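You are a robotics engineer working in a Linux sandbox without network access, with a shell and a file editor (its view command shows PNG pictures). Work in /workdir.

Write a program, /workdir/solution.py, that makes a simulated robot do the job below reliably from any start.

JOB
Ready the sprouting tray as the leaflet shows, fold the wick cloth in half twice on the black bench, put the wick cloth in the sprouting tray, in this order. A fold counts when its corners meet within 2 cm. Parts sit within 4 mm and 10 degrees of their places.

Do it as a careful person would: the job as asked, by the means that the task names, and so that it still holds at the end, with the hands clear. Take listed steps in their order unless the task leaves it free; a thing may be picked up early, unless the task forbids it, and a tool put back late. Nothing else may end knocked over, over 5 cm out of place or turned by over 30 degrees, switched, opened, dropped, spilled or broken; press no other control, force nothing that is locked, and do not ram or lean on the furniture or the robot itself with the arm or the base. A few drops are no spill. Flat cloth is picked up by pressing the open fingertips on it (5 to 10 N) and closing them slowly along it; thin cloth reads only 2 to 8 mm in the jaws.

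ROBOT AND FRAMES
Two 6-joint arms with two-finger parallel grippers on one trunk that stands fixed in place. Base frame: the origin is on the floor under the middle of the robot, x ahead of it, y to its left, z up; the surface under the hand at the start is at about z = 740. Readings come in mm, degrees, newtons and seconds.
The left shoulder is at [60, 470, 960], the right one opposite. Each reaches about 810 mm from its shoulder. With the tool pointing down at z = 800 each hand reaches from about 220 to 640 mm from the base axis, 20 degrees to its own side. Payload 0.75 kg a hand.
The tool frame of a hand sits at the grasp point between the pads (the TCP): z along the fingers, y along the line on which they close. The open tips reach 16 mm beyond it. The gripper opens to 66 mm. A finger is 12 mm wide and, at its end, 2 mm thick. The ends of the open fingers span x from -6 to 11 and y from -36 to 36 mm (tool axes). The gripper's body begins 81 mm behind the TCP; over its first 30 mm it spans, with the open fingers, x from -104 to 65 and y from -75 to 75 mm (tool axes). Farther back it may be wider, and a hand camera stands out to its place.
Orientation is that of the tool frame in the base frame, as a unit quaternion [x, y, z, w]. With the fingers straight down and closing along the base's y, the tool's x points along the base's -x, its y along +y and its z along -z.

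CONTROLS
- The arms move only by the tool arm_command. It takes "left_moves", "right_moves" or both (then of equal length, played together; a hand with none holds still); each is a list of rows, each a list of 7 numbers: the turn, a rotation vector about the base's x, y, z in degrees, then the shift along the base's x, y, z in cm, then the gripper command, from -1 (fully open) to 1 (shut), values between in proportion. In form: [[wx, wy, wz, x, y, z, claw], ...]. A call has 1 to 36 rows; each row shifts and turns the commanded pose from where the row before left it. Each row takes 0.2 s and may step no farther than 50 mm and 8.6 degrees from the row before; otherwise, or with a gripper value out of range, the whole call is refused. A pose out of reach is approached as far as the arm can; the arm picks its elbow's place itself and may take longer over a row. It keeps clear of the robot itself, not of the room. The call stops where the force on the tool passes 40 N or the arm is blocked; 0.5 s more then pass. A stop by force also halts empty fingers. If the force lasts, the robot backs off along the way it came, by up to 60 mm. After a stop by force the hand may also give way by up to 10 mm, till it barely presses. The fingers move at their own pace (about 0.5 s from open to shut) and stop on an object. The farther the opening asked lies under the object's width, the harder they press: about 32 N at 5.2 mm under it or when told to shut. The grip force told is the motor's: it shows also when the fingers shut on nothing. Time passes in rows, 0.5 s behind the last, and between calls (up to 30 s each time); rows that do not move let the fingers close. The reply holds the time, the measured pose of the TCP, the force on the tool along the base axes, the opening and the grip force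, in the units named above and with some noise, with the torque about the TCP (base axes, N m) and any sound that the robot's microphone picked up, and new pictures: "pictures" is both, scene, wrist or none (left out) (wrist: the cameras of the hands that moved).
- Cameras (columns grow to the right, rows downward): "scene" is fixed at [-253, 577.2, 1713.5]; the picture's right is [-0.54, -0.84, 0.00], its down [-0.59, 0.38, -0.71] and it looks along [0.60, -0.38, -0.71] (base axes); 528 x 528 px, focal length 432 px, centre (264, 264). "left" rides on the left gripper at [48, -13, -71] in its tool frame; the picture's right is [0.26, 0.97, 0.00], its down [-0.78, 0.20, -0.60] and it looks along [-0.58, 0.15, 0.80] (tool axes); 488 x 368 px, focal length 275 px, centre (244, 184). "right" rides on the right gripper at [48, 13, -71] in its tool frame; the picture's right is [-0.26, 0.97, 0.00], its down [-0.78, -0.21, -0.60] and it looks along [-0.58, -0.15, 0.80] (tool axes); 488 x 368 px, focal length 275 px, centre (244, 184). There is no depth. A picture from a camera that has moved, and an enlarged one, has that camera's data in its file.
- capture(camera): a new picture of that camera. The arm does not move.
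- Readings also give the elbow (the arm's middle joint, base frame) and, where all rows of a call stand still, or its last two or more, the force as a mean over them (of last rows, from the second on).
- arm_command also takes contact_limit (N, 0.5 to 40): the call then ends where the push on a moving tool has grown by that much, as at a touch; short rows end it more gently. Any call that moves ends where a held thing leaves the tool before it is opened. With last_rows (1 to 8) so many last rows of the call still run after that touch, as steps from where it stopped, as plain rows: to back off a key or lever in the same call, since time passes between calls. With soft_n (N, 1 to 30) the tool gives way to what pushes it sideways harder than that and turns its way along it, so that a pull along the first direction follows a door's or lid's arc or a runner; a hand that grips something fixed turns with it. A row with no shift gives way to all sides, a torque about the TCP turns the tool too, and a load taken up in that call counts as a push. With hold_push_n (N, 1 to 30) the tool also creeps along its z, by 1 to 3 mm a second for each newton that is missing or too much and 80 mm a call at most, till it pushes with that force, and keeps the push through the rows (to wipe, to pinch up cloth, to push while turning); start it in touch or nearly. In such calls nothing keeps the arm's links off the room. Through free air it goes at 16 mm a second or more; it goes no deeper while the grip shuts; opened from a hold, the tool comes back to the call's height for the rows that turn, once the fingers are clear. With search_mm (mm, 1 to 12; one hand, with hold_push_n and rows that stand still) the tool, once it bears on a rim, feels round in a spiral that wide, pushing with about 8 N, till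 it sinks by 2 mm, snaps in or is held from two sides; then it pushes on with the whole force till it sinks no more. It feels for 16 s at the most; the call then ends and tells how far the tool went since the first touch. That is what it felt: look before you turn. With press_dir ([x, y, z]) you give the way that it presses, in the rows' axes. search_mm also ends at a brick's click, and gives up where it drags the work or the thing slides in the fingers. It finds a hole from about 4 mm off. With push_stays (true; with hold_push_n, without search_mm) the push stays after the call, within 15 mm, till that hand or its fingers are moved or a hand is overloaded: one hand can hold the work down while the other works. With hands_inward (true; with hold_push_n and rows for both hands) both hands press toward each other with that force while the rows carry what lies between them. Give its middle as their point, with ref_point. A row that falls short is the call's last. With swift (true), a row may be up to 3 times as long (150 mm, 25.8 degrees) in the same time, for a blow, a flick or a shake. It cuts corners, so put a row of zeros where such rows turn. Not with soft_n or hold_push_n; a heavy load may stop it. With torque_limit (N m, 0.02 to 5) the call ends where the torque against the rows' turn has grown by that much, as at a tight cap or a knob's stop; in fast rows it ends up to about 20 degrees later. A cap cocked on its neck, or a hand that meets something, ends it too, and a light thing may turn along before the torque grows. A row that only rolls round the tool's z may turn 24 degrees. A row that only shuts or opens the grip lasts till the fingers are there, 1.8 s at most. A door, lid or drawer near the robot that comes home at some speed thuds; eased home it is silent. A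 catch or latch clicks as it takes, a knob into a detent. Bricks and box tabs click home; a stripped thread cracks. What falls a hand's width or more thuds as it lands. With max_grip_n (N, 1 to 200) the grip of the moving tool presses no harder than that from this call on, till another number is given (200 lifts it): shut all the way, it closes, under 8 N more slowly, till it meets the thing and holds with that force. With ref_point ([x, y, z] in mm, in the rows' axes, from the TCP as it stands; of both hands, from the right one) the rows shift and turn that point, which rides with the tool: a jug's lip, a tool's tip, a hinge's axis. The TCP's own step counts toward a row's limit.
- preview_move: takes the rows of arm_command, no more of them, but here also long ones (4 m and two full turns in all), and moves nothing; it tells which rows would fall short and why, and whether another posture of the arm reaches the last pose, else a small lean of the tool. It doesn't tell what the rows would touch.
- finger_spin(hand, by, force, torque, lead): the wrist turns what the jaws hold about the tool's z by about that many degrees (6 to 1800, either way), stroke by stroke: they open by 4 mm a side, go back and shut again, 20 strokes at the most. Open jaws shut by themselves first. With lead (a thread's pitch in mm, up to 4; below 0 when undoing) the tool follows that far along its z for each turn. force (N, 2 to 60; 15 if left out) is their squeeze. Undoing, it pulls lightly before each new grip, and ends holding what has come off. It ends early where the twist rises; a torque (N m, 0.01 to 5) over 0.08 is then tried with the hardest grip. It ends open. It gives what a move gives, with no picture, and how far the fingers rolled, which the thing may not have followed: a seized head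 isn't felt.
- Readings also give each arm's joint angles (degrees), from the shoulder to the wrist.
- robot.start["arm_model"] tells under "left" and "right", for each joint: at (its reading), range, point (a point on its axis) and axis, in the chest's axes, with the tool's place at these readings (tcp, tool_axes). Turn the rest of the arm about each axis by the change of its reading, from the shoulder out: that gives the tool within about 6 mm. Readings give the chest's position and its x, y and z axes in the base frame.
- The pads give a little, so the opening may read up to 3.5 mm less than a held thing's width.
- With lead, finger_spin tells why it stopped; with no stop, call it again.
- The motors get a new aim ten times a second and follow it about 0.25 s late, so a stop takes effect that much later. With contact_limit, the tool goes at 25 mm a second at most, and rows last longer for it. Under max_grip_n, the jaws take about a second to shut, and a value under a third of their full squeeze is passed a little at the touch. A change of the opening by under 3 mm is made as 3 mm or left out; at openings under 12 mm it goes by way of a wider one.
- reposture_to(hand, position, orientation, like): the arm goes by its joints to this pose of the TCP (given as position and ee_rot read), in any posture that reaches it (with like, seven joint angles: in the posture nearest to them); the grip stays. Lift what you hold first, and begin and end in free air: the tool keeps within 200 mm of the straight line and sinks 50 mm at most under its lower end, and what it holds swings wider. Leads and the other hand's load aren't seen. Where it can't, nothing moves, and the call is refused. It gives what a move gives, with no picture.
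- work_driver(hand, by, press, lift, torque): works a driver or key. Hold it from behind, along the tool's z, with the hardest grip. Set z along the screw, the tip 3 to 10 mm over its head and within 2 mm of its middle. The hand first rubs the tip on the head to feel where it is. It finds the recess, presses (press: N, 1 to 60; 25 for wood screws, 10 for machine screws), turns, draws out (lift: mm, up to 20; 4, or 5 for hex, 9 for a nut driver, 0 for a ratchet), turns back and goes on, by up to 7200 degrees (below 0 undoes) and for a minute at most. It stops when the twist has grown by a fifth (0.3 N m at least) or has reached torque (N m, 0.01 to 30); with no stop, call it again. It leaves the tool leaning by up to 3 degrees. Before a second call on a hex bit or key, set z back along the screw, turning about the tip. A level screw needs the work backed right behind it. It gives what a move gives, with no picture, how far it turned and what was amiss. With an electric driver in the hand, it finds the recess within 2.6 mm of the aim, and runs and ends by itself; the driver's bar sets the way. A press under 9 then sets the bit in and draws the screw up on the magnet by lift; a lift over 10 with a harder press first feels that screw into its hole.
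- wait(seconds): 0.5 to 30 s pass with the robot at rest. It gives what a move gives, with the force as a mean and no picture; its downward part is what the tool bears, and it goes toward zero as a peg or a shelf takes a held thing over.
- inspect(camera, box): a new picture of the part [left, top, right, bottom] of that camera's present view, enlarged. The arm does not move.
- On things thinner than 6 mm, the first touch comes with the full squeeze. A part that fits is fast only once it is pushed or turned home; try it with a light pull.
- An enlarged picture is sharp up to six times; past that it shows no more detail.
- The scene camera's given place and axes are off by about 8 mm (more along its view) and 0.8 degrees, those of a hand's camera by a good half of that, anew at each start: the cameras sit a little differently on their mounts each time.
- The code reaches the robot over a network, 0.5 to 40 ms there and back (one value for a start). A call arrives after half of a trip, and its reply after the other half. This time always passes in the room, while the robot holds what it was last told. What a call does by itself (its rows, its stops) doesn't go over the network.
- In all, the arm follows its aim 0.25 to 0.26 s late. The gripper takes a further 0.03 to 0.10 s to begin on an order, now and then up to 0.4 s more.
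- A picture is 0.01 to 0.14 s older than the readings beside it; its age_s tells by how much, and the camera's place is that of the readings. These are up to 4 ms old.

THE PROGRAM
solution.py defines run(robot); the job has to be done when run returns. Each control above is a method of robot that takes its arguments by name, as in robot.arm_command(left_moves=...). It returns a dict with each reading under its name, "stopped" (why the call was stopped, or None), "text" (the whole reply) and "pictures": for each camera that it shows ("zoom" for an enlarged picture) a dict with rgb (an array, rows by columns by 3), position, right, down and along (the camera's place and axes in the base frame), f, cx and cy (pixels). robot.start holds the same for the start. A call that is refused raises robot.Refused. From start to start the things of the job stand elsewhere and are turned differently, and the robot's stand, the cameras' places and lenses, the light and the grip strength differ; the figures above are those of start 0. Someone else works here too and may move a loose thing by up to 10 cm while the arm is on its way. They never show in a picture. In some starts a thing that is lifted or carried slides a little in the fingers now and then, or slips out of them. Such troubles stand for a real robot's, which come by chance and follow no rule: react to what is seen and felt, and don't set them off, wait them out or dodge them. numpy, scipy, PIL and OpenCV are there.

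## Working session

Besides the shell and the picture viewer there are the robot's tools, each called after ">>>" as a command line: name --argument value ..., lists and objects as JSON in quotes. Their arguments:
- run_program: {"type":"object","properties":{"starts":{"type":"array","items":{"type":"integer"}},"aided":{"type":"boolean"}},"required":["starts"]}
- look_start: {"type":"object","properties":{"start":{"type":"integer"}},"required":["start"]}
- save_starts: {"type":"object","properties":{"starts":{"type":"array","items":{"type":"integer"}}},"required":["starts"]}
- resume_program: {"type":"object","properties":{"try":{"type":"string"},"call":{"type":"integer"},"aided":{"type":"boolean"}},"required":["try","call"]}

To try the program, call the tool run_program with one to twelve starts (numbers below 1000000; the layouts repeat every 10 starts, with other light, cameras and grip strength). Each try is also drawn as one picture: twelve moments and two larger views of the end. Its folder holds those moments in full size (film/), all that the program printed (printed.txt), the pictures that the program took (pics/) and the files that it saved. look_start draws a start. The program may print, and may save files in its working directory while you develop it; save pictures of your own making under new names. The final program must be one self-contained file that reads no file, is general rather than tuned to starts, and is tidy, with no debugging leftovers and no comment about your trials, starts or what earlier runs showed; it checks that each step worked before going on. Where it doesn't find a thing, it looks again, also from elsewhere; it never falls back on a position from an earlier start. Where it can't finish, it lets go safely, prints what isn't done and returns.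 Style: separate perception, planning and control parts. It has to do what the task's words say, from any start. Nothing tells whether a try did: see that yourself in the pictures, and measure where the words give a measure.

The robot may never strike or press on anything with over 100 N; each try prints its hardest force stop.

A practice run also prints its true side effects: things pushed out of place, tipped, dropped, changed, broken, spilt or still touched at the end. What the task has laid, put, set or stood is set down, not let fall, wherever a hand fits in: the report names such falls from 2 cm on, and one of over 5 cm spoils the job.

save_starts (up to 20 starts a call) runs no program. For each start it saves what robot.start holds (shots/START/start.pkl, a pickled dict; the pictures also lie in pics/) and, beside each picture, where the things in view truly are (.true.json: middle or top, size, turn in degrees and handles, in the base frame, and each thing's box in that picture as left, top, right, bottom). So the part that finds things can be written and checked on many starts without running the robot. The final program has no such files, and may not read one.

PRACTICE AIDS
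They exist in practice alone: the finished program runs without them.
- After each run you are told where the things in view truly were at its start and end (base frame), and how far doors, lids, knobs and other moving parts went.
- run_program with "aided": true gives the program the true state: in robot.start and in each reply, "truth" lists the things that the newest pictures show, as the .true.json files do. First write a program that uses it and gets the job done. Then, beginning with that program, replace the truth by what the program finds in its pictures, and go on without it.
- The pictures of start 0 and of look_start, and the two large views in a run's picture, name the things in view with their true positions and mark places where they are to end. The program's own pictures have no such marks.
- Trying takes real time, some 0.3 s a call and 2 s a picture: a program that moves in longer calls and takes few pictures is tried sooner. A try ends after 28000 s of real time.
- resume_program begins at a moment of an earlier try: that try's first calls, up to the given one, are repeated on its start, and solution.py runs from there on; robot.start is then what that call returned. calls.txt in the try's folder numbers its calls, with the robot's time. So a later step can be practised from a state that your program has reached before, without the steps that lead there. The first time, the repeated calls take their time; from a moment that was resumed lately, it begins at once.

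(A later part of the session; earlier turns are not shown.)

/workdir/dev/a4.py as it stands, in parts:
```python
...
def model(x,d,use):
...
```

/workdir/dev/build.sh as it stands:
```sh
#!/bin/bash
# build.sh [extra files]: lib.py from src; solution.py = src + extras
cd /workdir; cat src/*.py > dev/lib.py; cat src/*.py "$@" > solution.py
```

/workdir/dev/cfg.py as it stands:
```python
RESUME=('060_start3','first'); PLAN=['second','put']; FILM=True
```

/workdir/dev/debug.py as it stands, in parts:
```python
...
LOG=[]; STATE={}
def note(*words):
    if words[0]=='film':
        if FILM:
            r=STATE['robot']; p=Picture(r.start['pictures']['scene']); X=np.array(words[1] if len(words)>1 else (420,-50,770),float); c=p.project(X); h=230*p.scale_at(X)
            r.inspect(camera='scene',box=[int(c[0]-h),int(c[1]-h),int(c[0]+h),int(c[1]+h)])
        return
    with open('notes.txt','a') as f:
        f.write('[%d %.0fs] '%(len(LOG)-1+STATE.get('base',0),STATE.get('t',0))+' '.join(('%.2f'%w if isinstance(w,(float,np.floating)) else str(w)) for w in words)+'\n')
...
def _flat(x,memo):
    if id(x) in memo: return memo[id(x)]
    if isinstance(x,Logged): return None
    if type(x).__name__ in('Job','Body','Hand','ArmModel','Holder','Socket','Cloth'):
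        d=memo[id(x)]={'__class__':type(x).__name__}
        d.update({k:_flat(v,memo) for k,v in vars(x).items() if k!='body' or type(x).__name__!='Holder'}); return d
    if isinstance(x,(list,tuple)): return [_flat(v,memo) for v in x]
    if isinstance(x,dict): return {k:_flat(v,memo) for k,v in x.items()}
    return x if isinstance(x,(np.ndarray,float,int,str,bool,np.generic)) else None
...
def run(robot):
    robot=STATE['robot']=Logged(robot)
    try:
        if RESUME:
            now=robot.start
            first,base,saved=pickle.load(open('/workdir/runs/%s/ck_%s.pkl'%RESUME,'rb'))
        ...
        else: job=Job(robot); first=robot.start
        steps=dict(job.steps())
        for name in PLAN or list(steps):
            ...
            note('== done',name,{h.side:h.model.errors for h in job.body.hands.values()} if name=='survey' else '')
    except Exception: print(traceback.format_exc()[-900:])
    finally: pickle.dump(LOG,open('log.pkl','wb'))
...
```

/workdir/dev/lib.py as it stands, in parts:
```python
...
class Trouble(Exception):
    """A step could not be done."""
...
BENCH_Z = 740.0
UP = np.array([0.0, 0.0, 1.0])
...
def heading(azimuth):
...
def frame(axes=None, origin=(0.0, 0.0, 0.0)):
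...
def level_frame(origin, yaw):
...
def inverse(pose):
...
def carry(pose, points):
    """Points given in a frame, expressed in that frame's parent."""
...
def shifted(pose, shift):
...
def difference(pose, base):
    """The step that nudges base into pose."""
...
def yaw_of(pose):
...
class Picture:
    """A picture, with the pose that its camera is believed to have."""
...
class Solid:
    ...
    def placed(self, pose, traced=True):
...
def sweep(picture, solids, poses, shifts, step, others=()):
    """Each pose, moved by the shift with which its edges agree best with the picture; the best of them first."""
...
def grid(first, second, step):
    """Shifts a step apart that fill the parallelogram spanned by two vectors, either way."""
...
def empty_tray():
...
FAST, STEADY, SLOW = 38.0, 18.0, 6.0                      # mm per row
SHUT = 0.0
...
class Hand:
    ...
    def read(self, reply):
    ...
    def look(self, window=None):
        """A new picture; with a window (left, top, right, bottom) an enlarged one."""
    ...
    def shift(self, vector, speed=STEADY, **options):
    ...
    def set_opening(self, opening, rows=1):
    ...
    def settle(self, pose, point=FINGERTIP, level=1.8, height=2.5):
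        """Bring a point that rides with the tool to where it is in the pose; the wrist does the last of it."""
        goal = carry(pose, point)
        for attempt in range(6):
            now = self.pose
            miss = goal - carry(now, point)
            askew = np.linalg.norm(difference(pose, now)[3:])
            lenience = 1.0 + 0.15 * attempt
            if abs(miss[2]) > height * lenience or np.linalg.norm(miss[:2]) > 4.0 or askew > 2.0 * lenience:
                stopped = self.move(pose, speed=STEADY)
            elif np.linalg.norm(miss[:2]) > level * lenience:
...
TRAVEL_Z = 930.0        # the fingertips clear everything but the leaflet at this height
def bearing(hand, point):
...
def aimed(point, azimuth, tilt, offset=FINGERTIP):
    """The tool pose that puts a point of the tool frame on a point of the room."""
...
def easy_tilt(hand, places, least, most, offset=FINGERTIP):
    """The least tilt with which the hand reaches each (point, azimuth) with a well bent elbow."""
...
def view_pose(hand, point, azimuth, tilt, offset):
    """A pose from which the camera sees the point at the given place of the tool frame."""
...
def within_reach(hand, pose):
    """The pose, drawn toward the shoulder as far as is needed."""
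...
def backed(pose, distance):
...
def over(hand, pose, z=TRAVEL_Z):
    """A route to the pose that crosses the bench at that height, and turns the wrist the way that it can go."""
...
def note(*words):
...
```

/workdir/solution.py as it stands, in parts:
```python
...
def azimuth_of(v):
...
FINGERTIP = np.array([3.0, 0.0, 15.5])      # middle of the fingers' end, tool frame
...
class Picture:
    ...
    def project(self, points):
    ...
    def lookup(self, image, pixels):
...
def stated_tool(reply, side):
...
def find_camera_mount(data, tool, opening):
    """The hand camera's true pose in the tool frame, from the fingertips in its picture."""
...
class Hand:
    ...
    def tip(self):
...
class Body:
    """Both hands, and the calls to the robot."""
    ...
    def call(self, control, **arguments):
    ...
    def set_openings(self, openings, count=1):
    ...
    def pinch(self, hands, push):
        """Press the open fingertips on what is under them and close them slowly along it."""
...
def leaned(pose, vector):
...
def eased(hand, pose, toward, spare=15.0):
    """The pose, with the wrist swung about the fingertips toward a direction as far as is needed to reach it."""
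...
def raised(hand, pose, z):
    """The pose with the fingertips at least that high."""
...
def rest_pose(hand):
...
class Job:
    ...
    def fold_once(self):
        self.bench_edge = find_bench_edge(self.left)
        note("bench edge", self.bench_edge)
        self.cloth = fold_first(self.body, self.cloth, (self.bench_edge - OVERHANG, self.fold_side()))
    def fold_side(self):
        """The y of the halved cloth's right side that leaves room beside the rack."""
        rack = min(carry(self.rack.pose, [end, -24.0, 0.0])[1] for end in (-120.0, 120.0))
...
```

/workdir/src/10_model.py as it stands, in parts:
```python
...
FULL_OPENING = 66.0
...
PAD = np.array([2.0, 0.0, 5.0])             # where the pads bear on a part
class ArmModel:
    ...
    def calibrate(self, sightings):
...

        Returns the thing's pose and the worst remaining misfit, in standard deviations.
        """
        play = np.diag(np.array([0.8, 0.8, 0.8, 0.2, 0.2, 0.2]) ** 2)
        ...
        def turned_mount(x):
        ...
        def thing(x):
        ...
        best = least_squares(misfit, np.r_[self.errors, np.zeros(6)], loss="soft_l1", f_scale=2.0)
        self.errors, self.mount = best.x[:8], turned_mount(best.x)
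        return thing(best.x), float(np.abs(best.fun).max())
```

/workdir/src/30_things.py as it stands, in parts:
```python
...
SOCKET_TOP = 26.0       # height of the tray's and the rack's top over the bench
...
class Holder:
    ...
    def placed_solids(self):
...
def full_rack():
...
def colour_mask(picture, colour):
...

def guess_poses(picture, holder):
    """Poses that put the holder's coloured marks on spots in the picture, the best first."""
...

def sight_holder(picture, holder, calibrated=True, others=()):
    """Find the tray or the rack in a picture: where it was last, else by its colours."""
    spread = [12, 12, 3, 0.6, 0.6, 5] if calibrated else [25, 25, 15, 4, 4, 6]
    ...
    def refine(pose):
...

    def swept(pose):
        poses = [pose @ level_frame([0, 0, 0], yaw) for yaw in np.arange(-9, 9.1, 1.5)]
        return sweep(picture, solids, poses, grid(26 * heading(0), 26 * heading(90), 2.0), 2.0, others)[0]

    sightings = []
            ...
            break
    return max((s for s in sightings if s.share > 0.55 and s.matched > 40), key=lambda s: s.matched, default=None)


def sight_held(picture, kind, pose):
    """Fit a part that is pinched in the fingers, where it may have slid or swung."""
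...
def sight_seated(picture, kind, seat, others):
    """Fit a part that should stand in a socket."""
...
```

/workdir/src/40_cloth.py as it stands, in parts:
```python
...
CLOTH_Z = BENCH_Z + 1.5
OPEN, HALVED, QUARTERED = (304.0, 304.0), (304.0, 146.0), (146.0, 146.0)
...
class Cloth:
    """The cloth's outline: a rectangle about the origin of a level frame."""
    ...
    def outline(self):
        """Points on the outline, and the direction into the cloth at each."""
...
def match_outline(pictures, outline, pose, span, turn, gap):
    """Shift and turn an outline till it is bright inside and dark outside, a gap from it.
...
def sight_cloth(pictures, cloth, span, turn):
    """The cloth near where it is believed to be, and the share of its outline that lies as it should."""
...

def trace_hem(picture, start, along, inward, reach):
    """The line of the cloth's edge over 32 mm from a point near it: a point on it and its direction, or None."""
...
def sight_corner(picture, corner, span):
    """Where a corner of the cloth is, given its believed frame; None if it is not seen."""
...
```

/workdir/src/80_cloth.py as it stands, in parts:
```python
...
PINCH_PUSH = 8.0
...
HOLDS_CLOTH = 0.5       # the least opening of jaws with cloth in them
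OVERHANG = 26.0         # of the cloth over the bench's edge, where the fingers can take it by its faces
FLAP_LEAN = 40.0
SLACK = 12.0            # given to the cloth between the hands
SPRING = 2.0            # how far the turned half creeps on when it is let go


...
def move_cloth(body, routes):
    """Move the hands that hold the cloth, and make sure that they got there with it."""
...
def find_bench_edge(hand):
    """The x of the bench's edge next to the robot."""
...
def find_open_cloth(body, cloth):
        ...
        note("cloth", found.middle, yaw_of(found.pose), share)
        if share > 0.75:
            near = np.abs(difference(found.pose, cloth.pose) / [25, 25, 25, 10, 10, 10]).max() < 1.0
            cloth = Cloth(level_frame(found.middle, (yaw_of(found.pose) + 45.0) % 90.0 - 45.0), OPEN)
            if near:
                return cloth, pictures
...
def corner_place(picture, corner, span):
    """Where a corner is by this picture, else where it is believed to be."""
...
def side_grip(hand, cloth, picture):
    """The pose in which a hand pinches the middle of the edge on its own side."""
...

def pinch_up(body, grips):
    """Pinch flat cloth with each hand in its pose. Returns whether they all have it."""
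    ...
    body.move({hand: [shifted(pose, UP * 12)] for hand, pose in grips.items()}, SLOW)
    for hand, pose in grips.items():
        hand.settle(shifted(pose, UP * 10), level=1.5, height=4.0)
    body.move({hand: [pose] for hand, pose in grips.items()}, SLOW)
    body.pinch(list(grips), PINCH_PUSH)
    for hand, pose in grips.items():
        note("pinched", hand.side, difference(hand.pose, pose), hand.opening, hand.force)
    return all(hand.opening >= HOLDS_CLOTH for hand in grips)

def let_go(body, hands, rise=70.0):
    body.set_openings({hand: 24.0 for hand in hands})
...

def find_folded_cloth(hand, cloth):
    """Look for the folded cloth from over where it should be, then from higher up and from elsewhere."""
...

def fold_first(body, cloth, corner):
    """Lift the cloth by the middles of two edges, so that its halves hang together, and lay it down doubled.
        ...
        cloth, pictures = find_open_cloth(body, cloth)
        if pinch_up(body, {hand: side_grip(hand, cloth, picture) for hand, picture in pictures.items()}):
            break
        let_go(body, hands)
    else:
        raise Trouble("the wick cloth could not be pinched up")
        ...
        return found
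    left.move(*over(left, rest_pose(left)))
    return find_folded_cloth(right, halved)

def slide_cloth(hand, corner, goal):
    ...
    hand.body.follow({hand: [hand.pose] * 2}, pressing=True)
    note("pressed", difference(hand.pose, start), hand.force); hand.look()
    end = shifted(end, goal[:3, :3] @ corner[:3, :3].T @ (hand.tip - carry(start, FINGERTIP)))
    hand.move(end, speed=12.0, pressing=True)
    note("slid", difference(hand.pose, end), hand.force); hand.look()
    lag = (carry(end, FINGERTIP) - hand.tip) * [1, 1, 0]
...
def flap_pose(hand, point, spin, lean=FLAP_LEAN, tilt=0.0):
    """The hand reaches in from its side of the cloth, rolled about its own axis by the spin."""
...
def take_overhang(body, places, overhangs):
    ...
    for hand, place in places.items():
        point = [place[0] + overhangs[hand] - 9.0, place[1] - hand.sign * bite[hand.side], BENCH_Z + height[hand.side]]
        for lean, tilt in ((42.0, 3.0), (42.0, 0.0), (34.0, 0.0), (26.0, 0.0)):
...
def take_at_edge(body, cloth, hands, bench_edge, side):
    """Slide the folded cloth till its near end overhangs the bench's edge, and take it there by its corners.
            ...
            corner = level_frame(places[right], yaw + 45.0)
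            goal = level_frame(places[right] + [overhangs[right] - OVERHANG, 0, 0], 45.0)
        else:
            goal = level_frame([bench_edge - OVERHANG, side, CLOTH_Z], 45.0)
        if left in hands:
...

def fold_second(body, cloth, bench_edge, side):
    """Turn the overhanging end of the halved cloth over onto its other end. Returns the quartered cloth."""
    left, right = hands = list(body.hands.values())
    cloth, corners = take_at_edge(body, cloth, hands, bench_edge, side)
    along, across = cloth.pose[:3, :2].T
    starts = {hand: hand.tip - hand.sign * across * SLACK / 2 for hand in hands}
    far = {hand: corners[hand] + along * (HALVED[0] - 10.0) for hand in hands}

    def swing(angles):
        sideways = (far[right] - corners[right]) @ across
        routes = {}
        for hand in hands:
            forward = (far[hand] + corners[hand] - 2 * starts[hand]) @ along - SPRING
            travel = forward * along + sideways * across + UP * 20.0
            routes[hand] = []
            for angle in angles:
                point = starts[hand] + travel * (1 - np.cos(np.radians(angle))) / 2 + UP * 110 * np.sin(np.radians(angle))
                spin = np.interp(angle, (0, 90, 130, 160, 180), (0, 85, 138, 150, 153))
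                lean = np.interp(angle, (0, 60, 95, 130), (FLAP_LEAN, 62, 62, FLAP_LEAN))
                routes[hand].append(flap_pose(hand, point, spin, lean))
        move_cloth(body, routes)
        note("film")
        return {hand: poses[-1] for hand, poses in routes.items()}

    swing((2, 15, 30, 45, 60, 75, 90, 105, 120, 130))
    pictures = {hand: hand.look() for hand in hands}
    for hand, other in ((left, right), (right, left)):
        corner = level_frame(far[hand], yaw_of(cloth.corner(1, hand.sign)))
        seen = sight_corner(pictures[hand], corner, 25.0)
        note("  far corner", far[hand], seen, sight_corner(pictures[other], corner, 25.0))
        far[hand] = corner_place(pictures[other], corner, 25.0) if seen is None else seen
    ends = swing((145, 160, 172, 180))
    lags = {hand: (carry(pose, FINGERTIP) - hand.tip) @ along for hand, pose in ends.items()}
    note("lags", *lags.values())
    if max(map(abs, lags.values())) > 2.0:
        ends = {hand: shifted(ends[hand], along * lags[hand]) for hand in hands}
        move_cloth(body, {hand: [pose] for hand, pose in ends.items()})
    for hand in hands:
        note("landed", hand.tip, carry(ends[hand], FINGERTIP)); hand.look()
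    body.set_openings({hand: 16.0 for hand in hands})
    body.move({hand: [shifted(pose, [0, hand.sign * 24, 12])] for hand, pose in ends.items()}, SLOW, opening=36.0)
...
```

```bash
cd /workdir && cp src/70_parts.py dev/old_70_parts_v1.py && cp src/80_cloth.py dev/old_80_cloth_v2.py && cat > src/70_parts.py <<'E'
# ============================================================================
# The job: readying the tray
# ============================================================================

RACK_WEIGHT, RACK_WIDTH, RACK_GRIP_Z = 5.5, 48.0, 10.0
CLOSE_UP = (130, 0, 358, 230)       # the window of a hand's picture that shows a held part and what is under it
IN_PLACE = 12.0                     # a thing seen farther than this from where it was believed is looked at again


class Dropped(Trouble):
    """What the hand held has slipped out of it."""


def search(hand, holder, calibrated=True, others=tuple):
    """Look for the tray or the rack from one place after another, and note where it is.

    others() gives the solids that may hide it.
    """
    spots = [(560, 240), (560, 400), (560, 80), (420, 240), (420, 400), (420, 80), (660, 300), (560, 540)]
    if hand.side == "right":
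        spots = [(590, 400), (560, 250), (560, 540), (420, 400), (420, 250), (500, 80), (420, 540), (680, 400)]
    spots = [np.array([x, hand.sign * y, BENCH_Z]) for x, y in spots]
    if holder.pose is not None:
        spots.insert(0, holder.pose[:3, 3])
    for spot in spots:
        hand.move(*over(hand, view_pose(hand, spot, bearing(hand, spot) * 0.6, 0.0, (-130, 0, 270))))
        sighting = sight_holder(hand.look(), holder, calibrated, others(), anywhere=True)
        if sighting:
            holder.pose = sighting.pose
            return sighting
    raise Trouble(f"the {holder.name} was not found")


def calibrate(body, pairs):
    """Each hand looks at its holder from several sides, which shows the errors of its readings."""
    views = [(0, 4, (-35, 0, 150)), (42, 22, (-10, 0, 135)), (0, 30, (-15, 0, 135)), (-42, 22, (-10, 0, 135)),
             (-20, 0, (-20, 0, 130))]
    for _ in range(3):
        sightings = {hand: [search(hand, holder, False)] for hand, holder in pairs.items()}
        for turn, tilt, offset in views:
            points = {hand: carry(holder.pose, UP * SOCKET_TOP) for hand, holder in pairs.items()}
            body.move({hand: [view_pose(hand, point, bearing(hand, point) + turn, tilt, offset)]
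                       for hand, point in points.items()})
            for hand, holder in pairs.items():
                sighting = sight_holder(hand.look(), holder, False)
                if sighting:
                    sightings[hand].append(sighting)
                    holder.pose = sighting.pose
        for hand, holder in list(pairs.items()):
            holder.pose, misfit = hand.model.calibrate(sightings[hand])
            note("calibrated", hand.side, len(sightings[hand]), hand.model.errors, misfit, holder.pose[:3, 3])
            if misfit is not None:
                del pairs[hand]
        if not pairs:
            return
    raise Trouble("the hands' views of the tray and the rack do not agree")


def locate(holder, picture, others=()):
    """Note the holder's pose by a picture. Returns how far it is from where it was believed; inf if not seen."""
    sighting = sight_holder(picture, holder, others=others)
    if sighting is None:
        note("  locate", holder.name, "failed")
        return np.inf
    step = difference(sighting.pose, holder.pose)
    note("  locate", holder.name, step, sighting.matched, sighting.share)
    holder.pose = sighting.pose
    return max(np.linalg.norm(step[:3]), 2.0 * abs(step[5]))


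def close_in(hand, holder, lookout):
    """Go to the pose lookout() and look, till the holder is where it was believed."""
    for _ in range(4):
        hand.move(*over(hand, lookout(), TRAVEL_Z - 60))
        moved = locate(holder, hand.look())
        if moved < IN_PLACE:
            return
        if moved == np.inf:
            search(hand, holder)
    raise Trouble(f"the {holder.name} could not be kept in view")


def grip_rack(hand, rack, place):
    """Grip the rack by its middle, in a way that reaches the place too. Returns whether the hand has it."""
    def grip():
        spots = [(carry(pose, [4, 0, RACK_GRIP_Z]), yaw_of(pose)) for pose in (rack.pose, place)]
        return rack.pose @ aimed([4.0, 0.0, RACK_GRIP_Z], 0.0, easy_tilt(hand, spots, 8.0, 19.0))

    hand.aperture = FULL_OPENING
    close_in(hand, rack, lambda: backed(grip(), 110.0))
    hand.move(shifted(grip(), UP * 60), shifted(grip(), UP * 26))
    if locate(rack, hand.look()) > IN_PLACE:
        return False
    hand.settle(shifted(grip(), UP * 24), level=3.0, height=5.0)
    hand.move(grip(), speed=SLOW)
    hand.settle(grip(), level=2.5, height=3.0)
    hand.set_opening(SHUT, 3)
    note("rack gripped", hand.opening, difference(hand.pose, grip()))
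    return abs(hand.opening - RACK_WIDTH) < 4.0


def carry_rack(hand, rack, place):
    """Carry the gripped rack just clear of the bench and set it down, or as far as it stays in the fingers."""
    held = inverse(hand.pose) @ rack.pose
    down = place @ inverse(held)
    for pose, speed, load in ((shifted(hand.pose, UP * 20), SLOW, RACK_WEIGHT), (shifted(down, UP * 18), STEADY, RACK_WEIGHT),
                              (shifted(down, UP * 4), SLOW, RACK_WEIGHT), (down, SLOW, 0.0)):
        hand.load = load
        stopped = hand.move(pose, speed=speed)
        note("rack", difference(hand.pose, pose), hand.force, hand.opening)
        if stopped or hand.opening < RACK_WIDTH - 6.0:
            hand.load = 0.0
            hand.shift(UP * (down[2, 3] - hand.pose[2, 3]) * (hand.opening > RACK_WIDTH - 6.0), SLOW)
            break
    pose = hand.pose @ held
    rack.pose = level_frame([*pose[:2, 3], BENCH_Z], yaw_of(pose))


def move_rack(hand, rack, place):
    """Bring the rack to a new pose. Returns where it was taken from."""
    origin = None
    for _ in range(5):
        if grip_rack(hand, rack, place):
            origin = rack.pose if origin is None else origin
            carry_rack(hand, rack, place)
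        if hand.aperture == SHUT:
            hand.set_opening(FULL_OPENING, 3)
        hand.move(within_reach(hand, shifted(hand.pose, UP * 60)), within_reach(hand, backed(hand.pose, 130.0)))
        if locate(rack, hand.look()) == np.inf:
            search(hand, rack)
        miss = difference(rack.pose, place)
        if origin is not None and np.linalg.norm(miss[:3]) < 20.0 and abs(miss[5]) < 8.0:
            return origin
    raise Trouble("the socket block could not be moved")


class HeldPart:
    """A part in the fingers, with its pose in the tool frame."""

    def __init__(self, hand, kind, pose):
        self.hand, self.kind = hand, kind
        self.in_hand = inverse(hand.pose) @ pose

    @property
    def pose(self):
        return self.hand.pose @ self.in_hand

    def solids(self):
        return [solid.placed(self.pose) for solid in self.kind.solids]

    def tool_for(self, pose):
        return pose @ inverse(self.in_hand)

    def check(self):
        if self.hand.opening < self.kind.width - 8.0:
            raise Dropped(f"the {self.kind.name} slipped out of the fingers")

    def move(self, *poses, speed=FAST):
        self.hand.move(*(within_reach(self.hand, self.tool_for(pose)) for pose in poses), speed=speed)
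        self.check()

    def measure(self, picture):
        """Note how it lies in the fingers now."""
        sighting = sight_held(picture, self.kind, self.pose)
        note("  held", sighting and (difference(sighting.pose, self.pose), sighting.matched, round(sighting.share, 2)))
        if sighting:
            self.in_hand = inverse(picture.tool) @ sighting.pose


def part_grip(hand, kind, seats, turn):
    """The tool's pose in the part's frame, with which the hand reaches it in each of the seats."""
    spots = [(carry(seat, UP * (kind.grip_height + 15)), yaw_of(seat) + turn) for seat in seats]
    return aimed(UP * kind.grip_height, turn, easy_tilt(hand, spots, 24.0 if turn else 16.0, 32.0, PAD), PAD)


def release_part(hand, kind):
    hand.set_opening(kind.width + 9.0, 2)
    hand.move(backed(hand.pose, kind.height - kind.grip_height + 22.0), backed(hand.pose, 80), speed=STEADY)


def take_part(hand, holder, socket, destination, turn):
    """Draw a part out of a socket, in a grip that will reach the destination."""
    kind = socket.kind

    def goal():
        seat = holder.pose @ socket.seat
        return seat @ part_grip(hand, kind, (seat, destination), turn)

    for _ in range(4):
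        hand.aperture = kind.width + 18.0
        close_in(hand, holder, lambda: shifted(backed(goal(), 90.0), holder.pose[:3, 0] * -0.4 * max(socket.at[0], 0.0)))
        hand.move(backed(goal(), kind.height - kind.grip_height + 20.0))
        moved = locate(holder, hand.look(CLOSE_UP))
        if (locate(holder, hand.look()) if moved == np.inf else moved) > IN_PLACE:
            hand.move(backed(hand.pose, 50.0))
            continue
        hand.move(goal(), speed=SLOW)
        hand.settle(goal(), PAD)
        note(kind.name, "at", difference(hand.pose, goal()))
        if np.linalg.norm(carry(hand.pose, PAD) - carry(goal(), PAD)) < 6.0:
            hand.set_opening(SHUT, 3)
            note(kind.name, "gripped", hand.opening, difference(hand.pose, goal()))
            if -4.5 < hand.opening - kind.width < 1.5:
                part = HeldPart(hand, kind, holder.pose @ socket.seat)
                socket.filled = False
                part.move(shifted(part.pose, UP * 32), speed=SLOW)
                part.measure(hand.look(CLOSE_UP))
                return part
        release_part(hand, kind)
    raise Trouble(f"the {kind.name} could not be gripped")


def bring_over(part, holder, socket):
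    """Carry a held part to well over a socket, till that is seen where it was believed."""
    for _ in range(4):
        lookout = shifted(holder.pose @ socket.seat, UP * 90 - heading(yaw_of(holder.pose)) * 8)
        part.move(shifted(part.pose, UP * max(lookout[2, 3] - part.pose[2, 3], 0.0)), lookout)
        picture = part.hand.look()
        part.measure(picture)
        moved = locate(holder, picture, part.solids())
        if moved < IN_PLACE:
            return
        if moved == np.inf:
            search(part.hand, holder, others=part.solids)
            part.check()
    raise Trouble(f"the {holder.name} could not be kept in view")


def insert_part(part, holder, socket):
    """Bring a held part over a socket and push it home. Returns whether it went in."""
    hand = part.hand

    def above(height):
        return shifted(holder.pose @ socket.seat, UP * height)

    def height():
        return part.pose[2, 3] - above(0)[2, 3]

    bring_over(part, holder, socket)
    for _ in range(6):
        part.move(above(28), speed=STEADY)
        picture = hand.look(CLOSE_UP)
        part.measure(picture)
        if locate(holder, picture, part.solids()) > IN_PLACE:
            bring_over(part, holder, socket)
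            continue
        hand.settle(part.tool_for(above(24)), part.in_hand[:3, 3], 0.8, 2.5)
        note("hover", difference(part.pose, above(24)))
        for aim, reached in ((11, 15.5), (5, 15.5), (-2, 2.5), (-10, 2.5)):
            if height() > reached and (aim > 0 or height() < 15.5):
                hand.shift(above(aim)[:3, 3] - part.pose[:3, 3], SLOW, pressing=True)
                note("  down", difference(part.pose, above(0)), hand.force)
                part.check()
        if height() < 3.5:
            hand.shift(np.zeros(3))
            return True
        hand.shift(UP * (28 - height()), SLOW)
    return False


def seat_error(hand, holder, socket):
    """How far a part is from sitting right in a socket, as a share of what may pass; inf if it is not seen there."""
    picture = hand.look(CLOSE_UP)
    socket.filled = True
    locate(holder, picture)
    socket.filled = False
    seat = holder.pose @ socket.seat
    sighting = sight_seated(picture, socket.kind, seat, holder.placed_solids())
    note("seated", sighting and (difference(sighting.pose, seat), sighting.matched, round(sighting.share, 2)))
    socket.filled = sighting is not None
    return np.abs(difference(sighting.pose, seat) / [3.0, 3.0, 3.2, 7.0, 7.0, 7.0]).max() if sighting else np.inf


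def find_standing_part(hand, places):
    """Look into sockets from several sides. Returns the holder and socket in which a part is, and its seat error."""
    for turn in (0.0, 35.0):
        for holder, socket in places:
            def lookout():
                point = carry(holder.pose @ socket.seat, UP * socket.kind.mark_height)
                return view_pose(hand, point, yaw_of(holder.pose) + turn, 20.0, (0, 0, 110))

            hand.aperture = FULL_OPENING
            close_in(hand, holder, lookout)
            error = seat_error(hand, holder, socket)
            if error < np.inf:
                return holder, socket, error
    raise Trouble(f"the {places[0][1].kind.name} is neither in the tray nor in the socket block")


def fit_part(hand, rack, slot, tray, socket, turn):
    """Move a part from its slot in the rack to its socket in the tray, and see that it sits there."""
    holder, place = rack, slot
    for _ in range(4):
        error = np.inf
        try:
            part = take_part(hand, holder, place, tray.pose @ socket.seat, turn)
            inserted = insert_part(part, tray, socket)
            if not inserted and not insert_part(part, rack, slot):
                break
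            release_part(hand, slot.kind)
            holder, place = (tray, socket) if inserted else (rack, slot)
            error = seat_error(hand, holder, place)
        except Dropped:
            note("dropped", hand.pose[:3, 3])
            release_part(hand, slot.kind)
        if error == np.inf:
            holder, place, error = find_standing_part(hand, [(tray, socket), (rack, slot)])
        if place is socket and error < 1.0:
            return
    raise Trouble(f"the {slot.kind.name} could not be seated in the tray")


E
python3 - <<'E'
p='/workdir/src/10_model.py'; s=open(p).read()
s=s.replace('''        Returns the thing's pose and the worst remaining misfit, in standard deviations.
''','''        Returns the thing's pose and the worst remaining misfit, in standard deviations, or None if it is too bad.
''')
s=s.replace('''        self.errors, self.mount = best.x[:8], turned_mount(best.x)
        return thing(best.x), float(np.abs(best.fun).max())''','''        if len(sightings) < 4 or np.abs(best.fun).max() > 7.0:
            return last, None
        self.errors, self.mount = best.x[:8], turned_mount(best.x)
        return thing(best.x), float(np.abs(best.fun).max())''')
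open(p,'w').write(s)
p='/workdir/src/30_things.py'; s=open(p).read()
s=s.replace('''def sight_holder(picture, holder, calibrated=True, others=()):
    """Find the tray or the rack in a picture: where it was last, else by its colours."""''','''def sight_holder(picture, holder, calibrated=True, others=(), anywhere=False):
    """Find the tray or the rack in a picture: where it was last, else by its colours, else anywhere round there."""''')
s=s.replace('''    def swept(pose):
        poses = [pose @ level_frame([0, 0, 0], yaw) for yaw in np.arange(-9, 9.1, 1.5)]
        return sweep(picture, solids, poses, grid(26 * heading(0), 26 * heading(90), 2.0), 2.0, others)[0]
''','''    def swept(pose, span=26.0, turn=9.0, step=2.0):
        poses = [pose @ level_frame([0, 0, 0], yaw) for yaw in np.arange(-turn, turn + 0.1, 0.75 * step)]
        return sweep(picture, solids, poses, grid(span * heading(0), span * heading(90), step), step, others)[0]
''')
s=s.replace('''            break
    return max((s for s in sightings if s.share''','''            break
    else:
        if anywhere and holder.pose is not None:
            sightings.append(refine(swept(swept(holder.pose, 120.0, 30.0, 4.0))))
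    return max((s for s in sightings if s.share''')
open(p,'w').write(s)
E
grep -h "calibrated" runs/*/notes.txt | cut -c1-170 | head -20
```

```text
[21 23s] calibrated left 6 [ 0.  -0.  -0.3  1.9 -1.2  0.5 -0.4  0.8] 2.70 [559.5 212.7 740. ] [0.72, 0.81, 0.81, 0.81, 0.73, 0.79]
[21 23s] calibrated right 6 [ 0.   0.1 -0.4  1.7  3.9  0.6  0.2  0.1] 2.84 [ 594.  -355.7  740. ] [0.75, 0.88, 0.92, 0.9, 0.92, 0.91]
[19 26s] calibrated left 6 [-0.  -0.2  0.2  5.2 -0.8 -0.8  0.1 -0.1] 2.16 [506.6 205.  740. ] [0.72, 0.76, 0.89, 0.87, 0.83, 0.76]
[19 26s] calibrated right 6 [-0.  -0.   0.1  1.3 -0.1  2.1 -0.   0. ] 0.85 [ 613.  -421.4  740. ] [0.71, 0.82, 0.81, 0.9, 0.88, 0.87]
[19 22s] calibrated left 6 [-0.  -0.3  0.2 -0.8 -0.4  1.5  0.3 -0.2] 1.82 [573.5 247.4 740. ] [0.79, 0.88, 0.92, 0.88, 0.84, 0.88]
[19 22s] calibrated right 6 [-0.  -0.2  0.4  1.1 -1.2  3.6  0.1 -0.1] 3.28 [ 599.6 -384.3  740. ] [0.74, 0.87, 0.85, 0.88, 0.9, 0.93]
```

```bash
cd /workdir && python3 - <<'E'
p='/workdir/src/70_parts.py'; s=open(p).read()
s=s.replace('''    for _ in range(6):
        part.move(above(28), speed=STEADY)
        picture = hand.look(CLOSE_UP)
        part.measure(picture)
        if locate(holder, picture, part.solids()) > IN_PLACE:
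''','''    for attempt in range(6):
        part.move(above(28), speed=STEADY)
        picture = hand.look(CLOSE_UP)
        part.measure(picture)
        moved = locate(holder, picture, part.solids())
        if moved > IN_PLACE and (moved < np.inf or attempt % 2 == 0):
''')
open(p,'w').write(s)
E
cat src/*.py > dev/lib.py; cd dev; cat > t_scene.py <<'E'
from util import *
import json,glob
for st in range(0,20):
    S=pickle.load(open(f'/workdir/shots/{st}/start.pkl','rb'))
    T=json.load(open(glob.glob(f'/workdir/shots/{st}/pics/*scene*.true.json')[0])) if glob.glob(f'/workdir/shots/{st}/pics/*scene*.true.json') else json.load(open(glob.glob(f'/workdir/shots/{st}/*scene*.true.json')[0]))
    T=T if isinstance(T,list) else T.get('things',T)
    t=[x for x in T if x['name']=='sprouting tray' and 'middle' in x][0]
    yaw=t['turn_deg']+90 if 'turn_deg' in t else t[[k for k in t if 'turn' in k][0]]+90
    tray=empty_tray(); true=level_frame([*t['middle'][:2],740],yaw)@level_frame([109.75,0,0],0)
    p=Picture(S['pictures']['scene']); out=[]
    for d in ([0,0,0],[60,-70,0]):
        tray.pose=shifted(true,d); t0=time.time(); s=sight_holder(p,tray,anywhere=True)
        out+=[None if s is None else (difference(s.pose,true)[[0,1,5]].round(1).tolist(),s.matched,round(s.share,2)),round(time.time()-t0,1)]
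    print(st,*out)
E
python3 t_scene.py
```

```text
Traceback (most recent call last):
  File "/workdir/dev/t_scene.py", line 7, in <module>
    t=[x for x in T if x['name']=='sprouting tray' and 'middle' in x][0]
      ~~~~~~~~~~~~~~~~~~~~~~~~~~~~~~~~~~~~~~~~~~~~~~~~~~~~~~~~~~~~~~~^^^
IndexError: list index out of range
```

```bash
cd /workdir && ls shots/0 shots/0/pics 2>/dev/null | head -20; cat $(find shots/0 -name '*scene*.true.json' | head -1) | head -c 1200
```

```text
shots/0:
pics
start.pkl

shots/0/pics:
000_left.json
000_left.png
000_left.true.json
000_right.json
000_right.png
000_right.true.json
000_scene.json
000_scene.png
000_scene.true.json
{"time_s": 0.0, "things": [{"name": "sprouting tray", "centre": [499.0, -375.0, 753.0], "size": [220.0, 263.0, 26.0], "yaw": -83.0, "tilt": 0, "foot_top_z": [740.0, 766.0], "box": [324, 194, 424, 262]}, {"name": "drip feeder", "centre": [655.0, 222.0, 789.0], "size": [32.0, 32.0, 86.0], "yaw": -88.0, "tilt": 0, "foot_top_z": [746.0, 832.0], "box": [193, 244, 204, 265]}, {"name": "dial thermometer", "centre": [463.0, 215.0, 769.0], "size": [30.0, 30.0, 46.0], "yaw": -88.0, "tilt": 0, "foot_top_z": [746.0, 792.0], "box": [227, 290, 237, 302]}, {"name": "name stake", "centre": [559.0, 219.0, 774.0], "size": [30.0, 14.0, 56.0], "yaw": -88.0, "tilt": 0, "foot_top_z": [746.0, 802.0], "box": [210, 270, 220, 282]}, {"name": "moisture meter", "centre": [511.0, 217.0, 769.0], "size": [30.0, 30.0, 46.0], "yaw": -88.0, "tilt": 0, "foot_top_z": [746.0, 792.0], "box": [218, 280, 229, 292]}, {"name": "drip feeder", "centre": [607.0, 220.0, 789.0], "size": [32.0, 32.0, 86.0], "yaw": -88.0, "tilt": 0, "foot_top_z": [746.0, 832.0], "box": [200, 252, 212, 274]}, {"name": "wick cloth", "centre": [486.0, -56.0, 740.0], "corners": [[325.0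, 97.0, 741.0], [333.0, -206.0, 741.0], [637.0, -203.0, 741.0], [6
```

```bash
cd /workdir/dev && sed -i "s/'middle' in x/'centre' in x/; s/t\['middle'\]/t['centre']/; s/yaw=t\['turn_deg'\].*/yaw=t['yaw']+90/" t_scene.py && python3 t_scene.py
```

```text
0 ([16.5, 8.9, -0.4], 276, 0.55) 9.5 ([16.4, 8.9, -0.4], 276, 0.55) 9.8
1 ([-4.3, -12.1, -1.2], 290, 0.58) 7.7 ([-4.3, -12.1, -1.2], 290, 0.58) 7.3
2 None 7.3 None 6.4
3 None 7.2 None 6.7
4 None 7.5 None 7.7
5 ([23.3, -20.4, -0.1], 308, 0.61) 9.9 ([23.4, -20.6, -0.1], 307, 0.61) 9.6
6 None 7.6 None 7.5
7 None 6.1 None 6.5
8 None 8.8 None 7.5
9 None 5.8 None 7.1
10 ([3.8, 15.9, -0.4], 310, 0.62) 10.1 ([3.8, 15.9, -0.4], 310, 0.62) 9.7
11 ([23.4, 6.2, 0.1], 327, 0.64) 9.6 ([23.4, 6.2, 0.1], 327, 0.64) 9.5
12 ([-8.6, -25.8, 0.2], 284, 0.57) 7.8 ([-8.6, -25.8, 0.2], 284, 0.57) 8.0
13 ([-15.0, -2.2, -0.3], 310, 0.62) 10.5 ([-15.0, -2.2, -0.3], 310, 0.62) 9.3
14 None 7.5 None 6.5
15 ([2.4, -9.7, -0.6], 254, 0.55) 8.4 ([2.4, -9.7, -0.6], 254, 0.55) 8.8
16 ([-12.2, 24.9, 0.8], 342, 0.68) 10.4 ([-12.2, 24.9, 0.8], 342, 0.68) 9.8
17 None 6.2 None 5.9
18 ([-9.6, -4.0, 0.5], 314, 0.63) 8.7 ([-8.2, -8.3, 0.3], 304, 0.65) 9.3
19 ([-1.8, -23.7, -0.6], 312, 0.62) 7.4 ([-1.8, -23.7, -0.6], 309, 0.61) 8.2
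```

```bash
cd /workdir && python3 - <<'E'
p='/workdir/src/80_cloth.py'; s=open(p).read()

a=s.index('def pinch_up'); b=s.index('def let_go')
s=s[:a]+'''def pinch_up(body, cloth, grips):
    """Pinch the flat cloth with each hand in its pose, if it still lies there. Returns whether they all have it."""
    body.move({hand: [shifted(pose, UP * 30)] for hand, pose in grips.items()})
    pictures = {hand: hand.look() for hand in grips}
    note("in place", outline_share(pictures.values(), cloth))
    if outline_share(pictures.values(), cloth) < 0.5:
        return False
    body.move({hand: [shifted(pose, UP * 12)] for hand, pose in grips.items()}, SLOW)
    for hand, pose in grips.items():
        hand.settle(shifted(pose, UP * 10), level=1.5, height=4.0)
    body.move({hand: [pose] for hand, pose in grips.items()}, SLOW)
    body.pinch(list(grips), PINCH_PUSH)
    note("pinched", *((difference(hand.pose, pose)[:3], hand.opening) for hand, pose in grips.items()))
    if any(hand.opening < HOLDS_CLOTH for hand in grips):
        let_go(body, list(grips))
        return False
    return True


'''+s[b:]
s=s.replace('''        if pinch_up(body, {hand: side_grip(hand, cloth, picture) for hand, picture in pictures.items()}):
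            break
        let_go(body, hands)
''','''        if pinch_up(body, cloth, {hand: side_grip(hand, cloth, picture) for hand, picture in pictures.items()}):
            break
''')

a=s.index('def find_folded_cloth'); b=s.index('def fold_first')
s=s[:a]+'''def find_folded_cloth(body, cloth):
    """The right hand looks for the folded cloth from over where it should be, then from elsewhere."""
    left, right = body.hands.values()
    left.aperture = right.aperture = FULL_OPENING
    height = 90.0 + 0.55 * cloth.size[0]
    for span, place in ((45, (0, -65, height)), (130, (0, -130, 290)), (130, (90, -150, 250)), (130, (-70, -40, 290))):
        lookout = within_reach(right, aimed(cloth.middle + place, 90.0, 0.0))
        body.move({left: over(left, rest_pose(left)), right: over(right, lookout, 860.0)})
        picture = right.look()
        found, share = sight_cloth([picture], cloth, span, 12.0 + span / 4)
        note("folded", found.middle, yaw_of(found.pose), share)
        if share > 0.65:
            corner = found.corner(-1, -1)
            return Cloth(shifted(found.pose, corner_place(picture, corner, 20.0) - corner[:3, 3]), cloth.size)
    raise Trouble("the wick cloth was not found lying neatly folded")


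'''+s[b:]
s=s.replace('''    if share > 0.75:
        return found
    left.move(*over(left, rest_pose(left)))
    return find_folded_cloth(right, halved)''','''    return found if share > 0.75 else find_folded_cloth(body, halved)''')
s=s.replace('''                left.move(*over(left, rest_pose(left)))
                cloth = find_folded_cloth(right, cloth)''','''                cloth = find_folded_cloth(body, cloth)''')
s=s.replace('''    note("pressed", difference(hand.pose, start), hand.force); hand.look()''','''    note("pressed", difference(hand.pose, start), hand.force)''')
s=s.replace('''    note("slid", difference(hand.pose, end), hand.force); hand.look()''','''    note("slid", difference(hand.pose, end), hand.force)''')
s=s.replace("overhangs[hand] - 9.0,","overhangs[hand] - 11.0,")
s=s.replace('''    for hand, pose in grips.items():
        note("at", difference(hand.pose, pose), hand.force); hand.look()
    body.set_openings({hand: SHUT for hand in grips}, 4)
    for hand, pose in grips.items():
        note("closed", hand.opening, difference(hand.pose, pose)); hand.look()
''','''    note("at", *(difference(hand.pose, pose)[:3] for hand, pose in grips.items()), look=grips)
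    body.set_openings({hand: SHUT for hand in grips}, 3)
    note("closed", *((difference(hand.pose, pose)[:3], hand.opening) for hand, pose in grips.items()), look=grips)
''')
s=s.replace("goal = level_frame([bench_edge - OVERHANG, side, CLOTH_Z], 45.0)","goal = level_frame([bench_edge - OVERHANG - 1.0, side, CLOTH_Z], 45.0)")
s=s.replace("goal = level_frame(places[right] + [overhangs[right] - OVERHANG, 0, 0], 45.0)","goal = level_frame(places[right] + [overhangs[right] - OVERHANG + 2.0, 0, 0], 45.0)")

a=s.index('def fold_second')
s=s[:a]+'''def fold_second(body, cloth, bench_edge, side):
    """Turn the overhanging end of the halved cloth over onto its other end. Returns the quartered cloth."""
    left, right = hands = list(body.hands.values())
    cloth, corners = take_at_edge(body, cloth, hands, bench_edge, side)
    along, across = cloth.pose[:3, :2].T
    starts = {hand: hand.tip for hand in hands}
    far = {hand: corners[hand] + along * (HALVED[0] - 10.0) for hand in hands}

    def swung(hand, angle):
        forward = (far[hand] + corners[hand] - 2 * starts[hand]) @ along - SPRING
        travel = forward * along + ((far[right] - corners[right]) @ across - SIDE_SPRING) * across + UP * 23.0
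        point = starts[hand] + travel * (1 - np.cos(np.radians(angle))) / 2 + UP * 110 * np.sin(np.radians(angle))
        slack = np.interp(angle, (0, 30, 130, 180), (0, 6, 6, 6 if hand is left else 0))
        spin = np.interp(angle, (0, 90, 130, 160, 180), (0, 85, 138, 150, 153))
        lean = np.interp(angle, (0, 60, 95, 130, 180), (FLAP_LEAN, 62, 62, FLAP_LEAN, 46))
        return flap_pose(hand, point - hand.sign * slack * across, spin, lean)

    move_cloth(body, {hand: [swung(hand, angle) for angle in (2, *range(15, 130, 15), 130)] for hand in hands})
    pictures = {hand: hand.look() for hand in hands}
    for hand, other in ((left, right), (right, left)):
        corner = level_frame(far[hand], yaw_of(cloth.corner(1, hand.sign)))
        seen = sight_corner(pictures[hand], corner, 25.0)
        note("  far corner", far[hand], seen)
        far[hand] = corner_place(pictures[other], corner, 25.0) if seen is None else seen
    move_cloth(body, {hand: [swung(hand, angle) for angle in (145, 160, 172, 180)] for hand in hands})
    ends = {hand: swung(hand, 180) for hand in hands}
    lags = {hand: (carry(pose, FINGERTIP) - hand.tip) * [1, 1, 0] for hand, pose in ends.items()}
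    if np.abs(lags[right]).max() > 2.5:
        move_cloth(body, {hand: [shifted(pose, lags[hand])] for hand, pose in ends.items()})
    note("landed", *((hand.tip, carry(ends[hand], FINGERTIP)) for hand in hands), look=hands)
    body.set_openings({hand: 16.0 for hand in hands})
    body.move({hand: [shifted(pose, [0, hand.sign * 24, 10])] for hand, pose in ends.items()}, SLOW, opening=36.0)
    body.move({hand: [shifted(pose, [0, hand.sign * 40, 60])] for hand, pose in ends.items()}, STEADY)
    middle = (far[left] + far[right]) / 2 - along * QUARTERED[0] / 2
    return find_folded_cloth(body, Cloth(level_frame(middle, yaw_of(cloth.pose) + 90.0), QUARTERED))


def basin_of(tray):
    return tray.pose @ level_frame([-131.5, 0.0, 4.0], 0.0)


def trail(basin, distance, height):
    """A point of the way by which the cloth's corners are drawn into the basin, at a distance from its end."""
    return carry(basin, np.array([32.0, -68.0, height]) + distance * heading(126.0))


def draw_into_basin(hand, basin, tray_moved):
    """Draw the cloth, held by its four loose corners, over the rim into the basin, unless the tray is moved."""
    start, turn = hand.tip, 90.0 + yaw_of(basin)

    def drawing(point, azimuth, lean):
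        return eased(hand, leaned(aimed(point, azimuth, 0.0), heading(azimuth) * lean), [-1, 0, 0], 20.0)

    move_cloth(hand.body, {hand: [drawing(start + [0, -15, 20], 5, 42), drawing(start + [12, -60, 45], 30, 35),
                                  drawing(trail(basin, 250, 48), 0.75 * turn, 30)]})
    if tray_moved():
        hand.move(drawing(hand.tip * [1, 1, 0] + [40.0, 30.0, BENCH_Z + 14.0], 0.75 * turn, 15), speed=STEADY)
    else:
        move_cloth(hand.body, {hand: [drawing(trail(basin, 170, 48), turn, 25), drawing(trail(basin, 70, 36), turn, 15),
                                      drawing(trail(basin, 0, 11), turn, 0)]})


def put_in_tray(body, cloth, tray, bench_edge, watch):
    """Take the quartered cloth by its four loose corners, lay it in the tray's basin and see that it lies there."""
    hand = body.hands["right"]
    for _ in range(3):
        if watch.tray_moved():
            watch.find_tray(hand)
        basin = basin_of(tray)
        take_at_edge(body, cloth, [hand], bench_edge, np.clip(trail(basin, 260, 0)[1] + 80.0, -160.0, -80.0))
        try:
            draw_into_basin(hand, basin, watch.tray_moved)
        except Dropped:
            pass
        note("drawn", look=[hand])
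        away = hand.pose[:3, 1] * [1, 1, 0] * np.sign(hand.pose[0, 1] - hand.pose[1, 1])
        pose = level_frame(np.r_[hand.tip[:2], CLOTH_Z], azimuth_of(away) + 90.0) @ level_frame([62.0, 45.0, 0.0], 0.0)
        hand.set_opening(18.0)
        hand.move(shifted(hand.pose, 6 * away + 12 * UP), shifted(hand.pose, 8 * away + 60 * UP), speed=1.5 * SLOW)
        note("film", (450, -380, 760))
        cloth = find_folded_cloth(body, Cloth(pose, QUARTERED))
        miss = carry(inverse(basin), cloth.middle)[:2]
        note("laid", miss, yaw_of(cloth.pose) - yaw_of(basin))
        if np.abs(miss).max() < 45.0 and not watch.tray_moved():
            return
        if np.abs(miss).max() < 170.0:
            break
    raise Trouble("the wick cloth does not lie within the tray")


class Watch:
    """Keeps the fixed camera on the tray while the hands are busy elsewhere."""

    def __init__(self, body, tray):
        self.body, self.tray = body, tray
        self.before = self.look()

    def look(self):
        return Picture(self.body.call("capture", camera="scene")["pictures"]["scene"])

    def tray_moved(self):
        note("new green", new_area(self.before, self.look(), "green", basin_of(self.tray)[:3, 3], 260.0))
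        return new_area(self.before, self.look(), "green", basin_of(self.tray)[:3, 3], 260.0) > 2500.0

    def find_tray(self, hand):
        search(hand, self.tray)
        hand.move(*over(hand, rest_pose(hand)))
        self.before = self.look()


'''
s=s.replace('''SLACK = 12.0            # given to the cloth between the hands
SPRING = 2.0            # how far the turned half creeps on when it is let go''','''SPRING = 2.0            # how far the turned half creeps on when it is let go
SIDE_SPRING = 4.0       # and how far it draws in''')
open(p,'w').write(s)

p='/workdir/src/40_cloth.py'; s=open(p).read()
s=s.replace('''def trace_hem(''','''def outline_share(pictures, cloth):
    """The share of the cloth's outline that the pictures show where it is believed to be."""
    _, seen, matched = match_outline(list(pictures), cloth.outline(), cloth.pose, 0.0, 0.0, 12.0)
    return float(matched.sum() / max(seen.sum(), 1))


def trace_hem(''')
open(p,'w').write(s)

p='/workdir/src/30_things.py'; s=open(p).read()
s=s.replace('''def guess_poses(''','''def new_area(before, after, colour, middle, span):
    """How much of the bench round a point has a colour that it had not in an earlier picture of the same camera."""
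    old = cv2.dilate(colour_mask(before, colour).astype(np.uint8), np.ones((5, 5)))
    new = cv2.morphologyEx((colour_mask(after, colour) & (old == 0)).astype(np.uint8), cv2.MORPH_OPEN, np.ones((3, 3)))
    return 16.0 * after.lookup(new, after.project(middle + grid(span * heading(0), span * heading(90), 4.0))).sum()


def guess_poses(''')
open(p,'w').write(s)

p='/workdir/dev/debug.py'; s=open(p).read()
s=s.replace("def note(*words):\n","def note(*words,look=()):\n    for hand in look: hand.look()\n")
s=s.replace("('Job','Body','Hand','ArmModel','Holder','Socket','Cloth')","('Job','Body','Hand','ArmModel','Holder','Socket','Cloth','Watch','Picture')")
s=s.replace("""        steps=dict(job.steps())""","""        steps=dict(zip('survey fetch feeder1 feeder2 red purple stake return first second put'.split(),[s for _,s in job.steps()]))""")
s=s.replace("    except Exception: print(traceback.format_exc()[-900:])","        if not PLAN: job.clear_hands()\n    except Exception: print(traceback.format_exc()[-900:])")
open(p,'w').write(s)
E
cat > src/90_run.py <<'E'
# ============================================================================
# The job: its steps in their order
# ============================================================================

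def note(*words, look=()): pass
class Job:
    def __init__(self, robot):
        self.body = Body(robot)
        self.left, self.right = self.body.hands["left"], self.body.hands["right"]
        self.tray, self.rack = empty_tray(), full_rack()
        self.cloth = Cloth(level_frame([480.0, -50.0, CLOTH_Z], 0.0), OPEN)
        self.rack_home = self.bench_edge = self.watch = None

    def steps(self):
        return [("find the tray and its parts", self.survey),
                ("bring the socket block within reach", self.fetch_rack),
                ("seat the right drip feeder", lambda: self.fit(3, 4, 0.0)),
                ("seat the left drip feeder", lambda: self.fit(4, 0, 0.0)),
                ("seat the dial thermometer", lambda: self.fit(0, 1, 42.0)),
                ("seat the moisture meter", lambda: self.fit(1, 3, -42.0)),
                ("seat the name stake", lambda: self.fit(2, 2, 0.0)),
                ("put the socket block back", self.return_rack),
                ("fold the wick cloth once", self.fold_once),
                ("fold the wick cloth again", self.fold_again),
                ("put the wick cloth in the tray", self.put_away)]

    def survey(self):
        start = self.body.robot.start
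        for hand in self.body.hands.values():
            hand.model.mount, _ = find_camera_mount(start["pictures"][hand.side], stated_tool(start, hand.side),
                                                    hand.opening)
        calibrate(self.body, {self.left: self.rack, self.right: self.tray})

    def fetch_rack(self):
        self.rack_home = move_rack(self.left, self.rack, level_frame([400.0, -38.0, BENCH_Z], 0.0))
        self.left.move(*over(self.left, rest_pose(self.left)))
        search(self.right, self.rack)

    def fit(self, slot, socket, turn):
        fit_part(self.right, self.rack, self.rack.sockets[slot], self.tray, self.tray.sockets[socket], turn)

    def return_rack(self):
        self.right.move(*over(self.right, rest_pose(self.right)))
        self.watch = Watch(self.body, self.tray)
        move_rack(self.left, self.rack, self.rack_home)
        self.rack_home = None

    def fold_side(self):
        """The y of the halved cloth's right side that leaves room beside the rack."""
        rack = min(carry(self.rack.pose, [end, -24.0, 0.0])[1] for end in (-120.0, 120.0))
        return min(-20.0, rack - HALVED[1] - 35.0)

    def fold_once(self):
        self.bench_edge = find_bench_edge(self.left)
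        note("bench edge", self.bench_edge)
        self.cloth = fold_first(self.body, self.cloth, (self.bench_edge - OVERHANG, self.fold_side()))

    def fold_again(self):
        self.cloth = fold_second(self.body, self.cloth, self.bench_edge, self.fold_side())

    def put_away(self):
        put_in_tray(self.body, self.cloth, self.tray, self.bench_edge, self.watch)

    def clear_hands(self):
        """Set down what is still held, and take the hands away."""
        hands = list(self.body.hands.values())
        for hand in hands:
            hand.load = 0.0
            if hand.aperture == SHUT and hand.opening >= HOLDS_CLOTH:
                hand.shift(UP * min(BENCH_Z + 12.0 - hand.tip[2], 0.0), SLOW, contact_limit=12.0)
        holding = {hand: min(hand.opening + 16.0, FULL_OPENING) for hand in hands if hand.aperture == SHUT}
        if holding:
            self.body.set_openings(holding, 2)
        self.body.move({hand: [raised(hand, hand.pose, TRAVEL_Z)] for hand in hands})


def run(robot):
    job = Job(robot)
    steps = job.steps()
    try:
        while steps:
            steps[0][1]()
            steps.pop(0)
    except (Trouble, robot.Refused) as trouble:
        print(f"Stopped: {trouble}.\nNot done: {'; '.join(name for name, _ in steps)}.")
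    job.clear_hands()
E
echo "RESUME=None; PLAN=None; FILM=True" > dev/cfg.py; dev/build.sh dev/debug.py dev/cfg.py; python3 -c "import ast;ast.parse(open('solution.py').read())"; python3 -m pyflakes solution.py 2>&1 | head
```

```text
python3.13: No module named pyflakes
```

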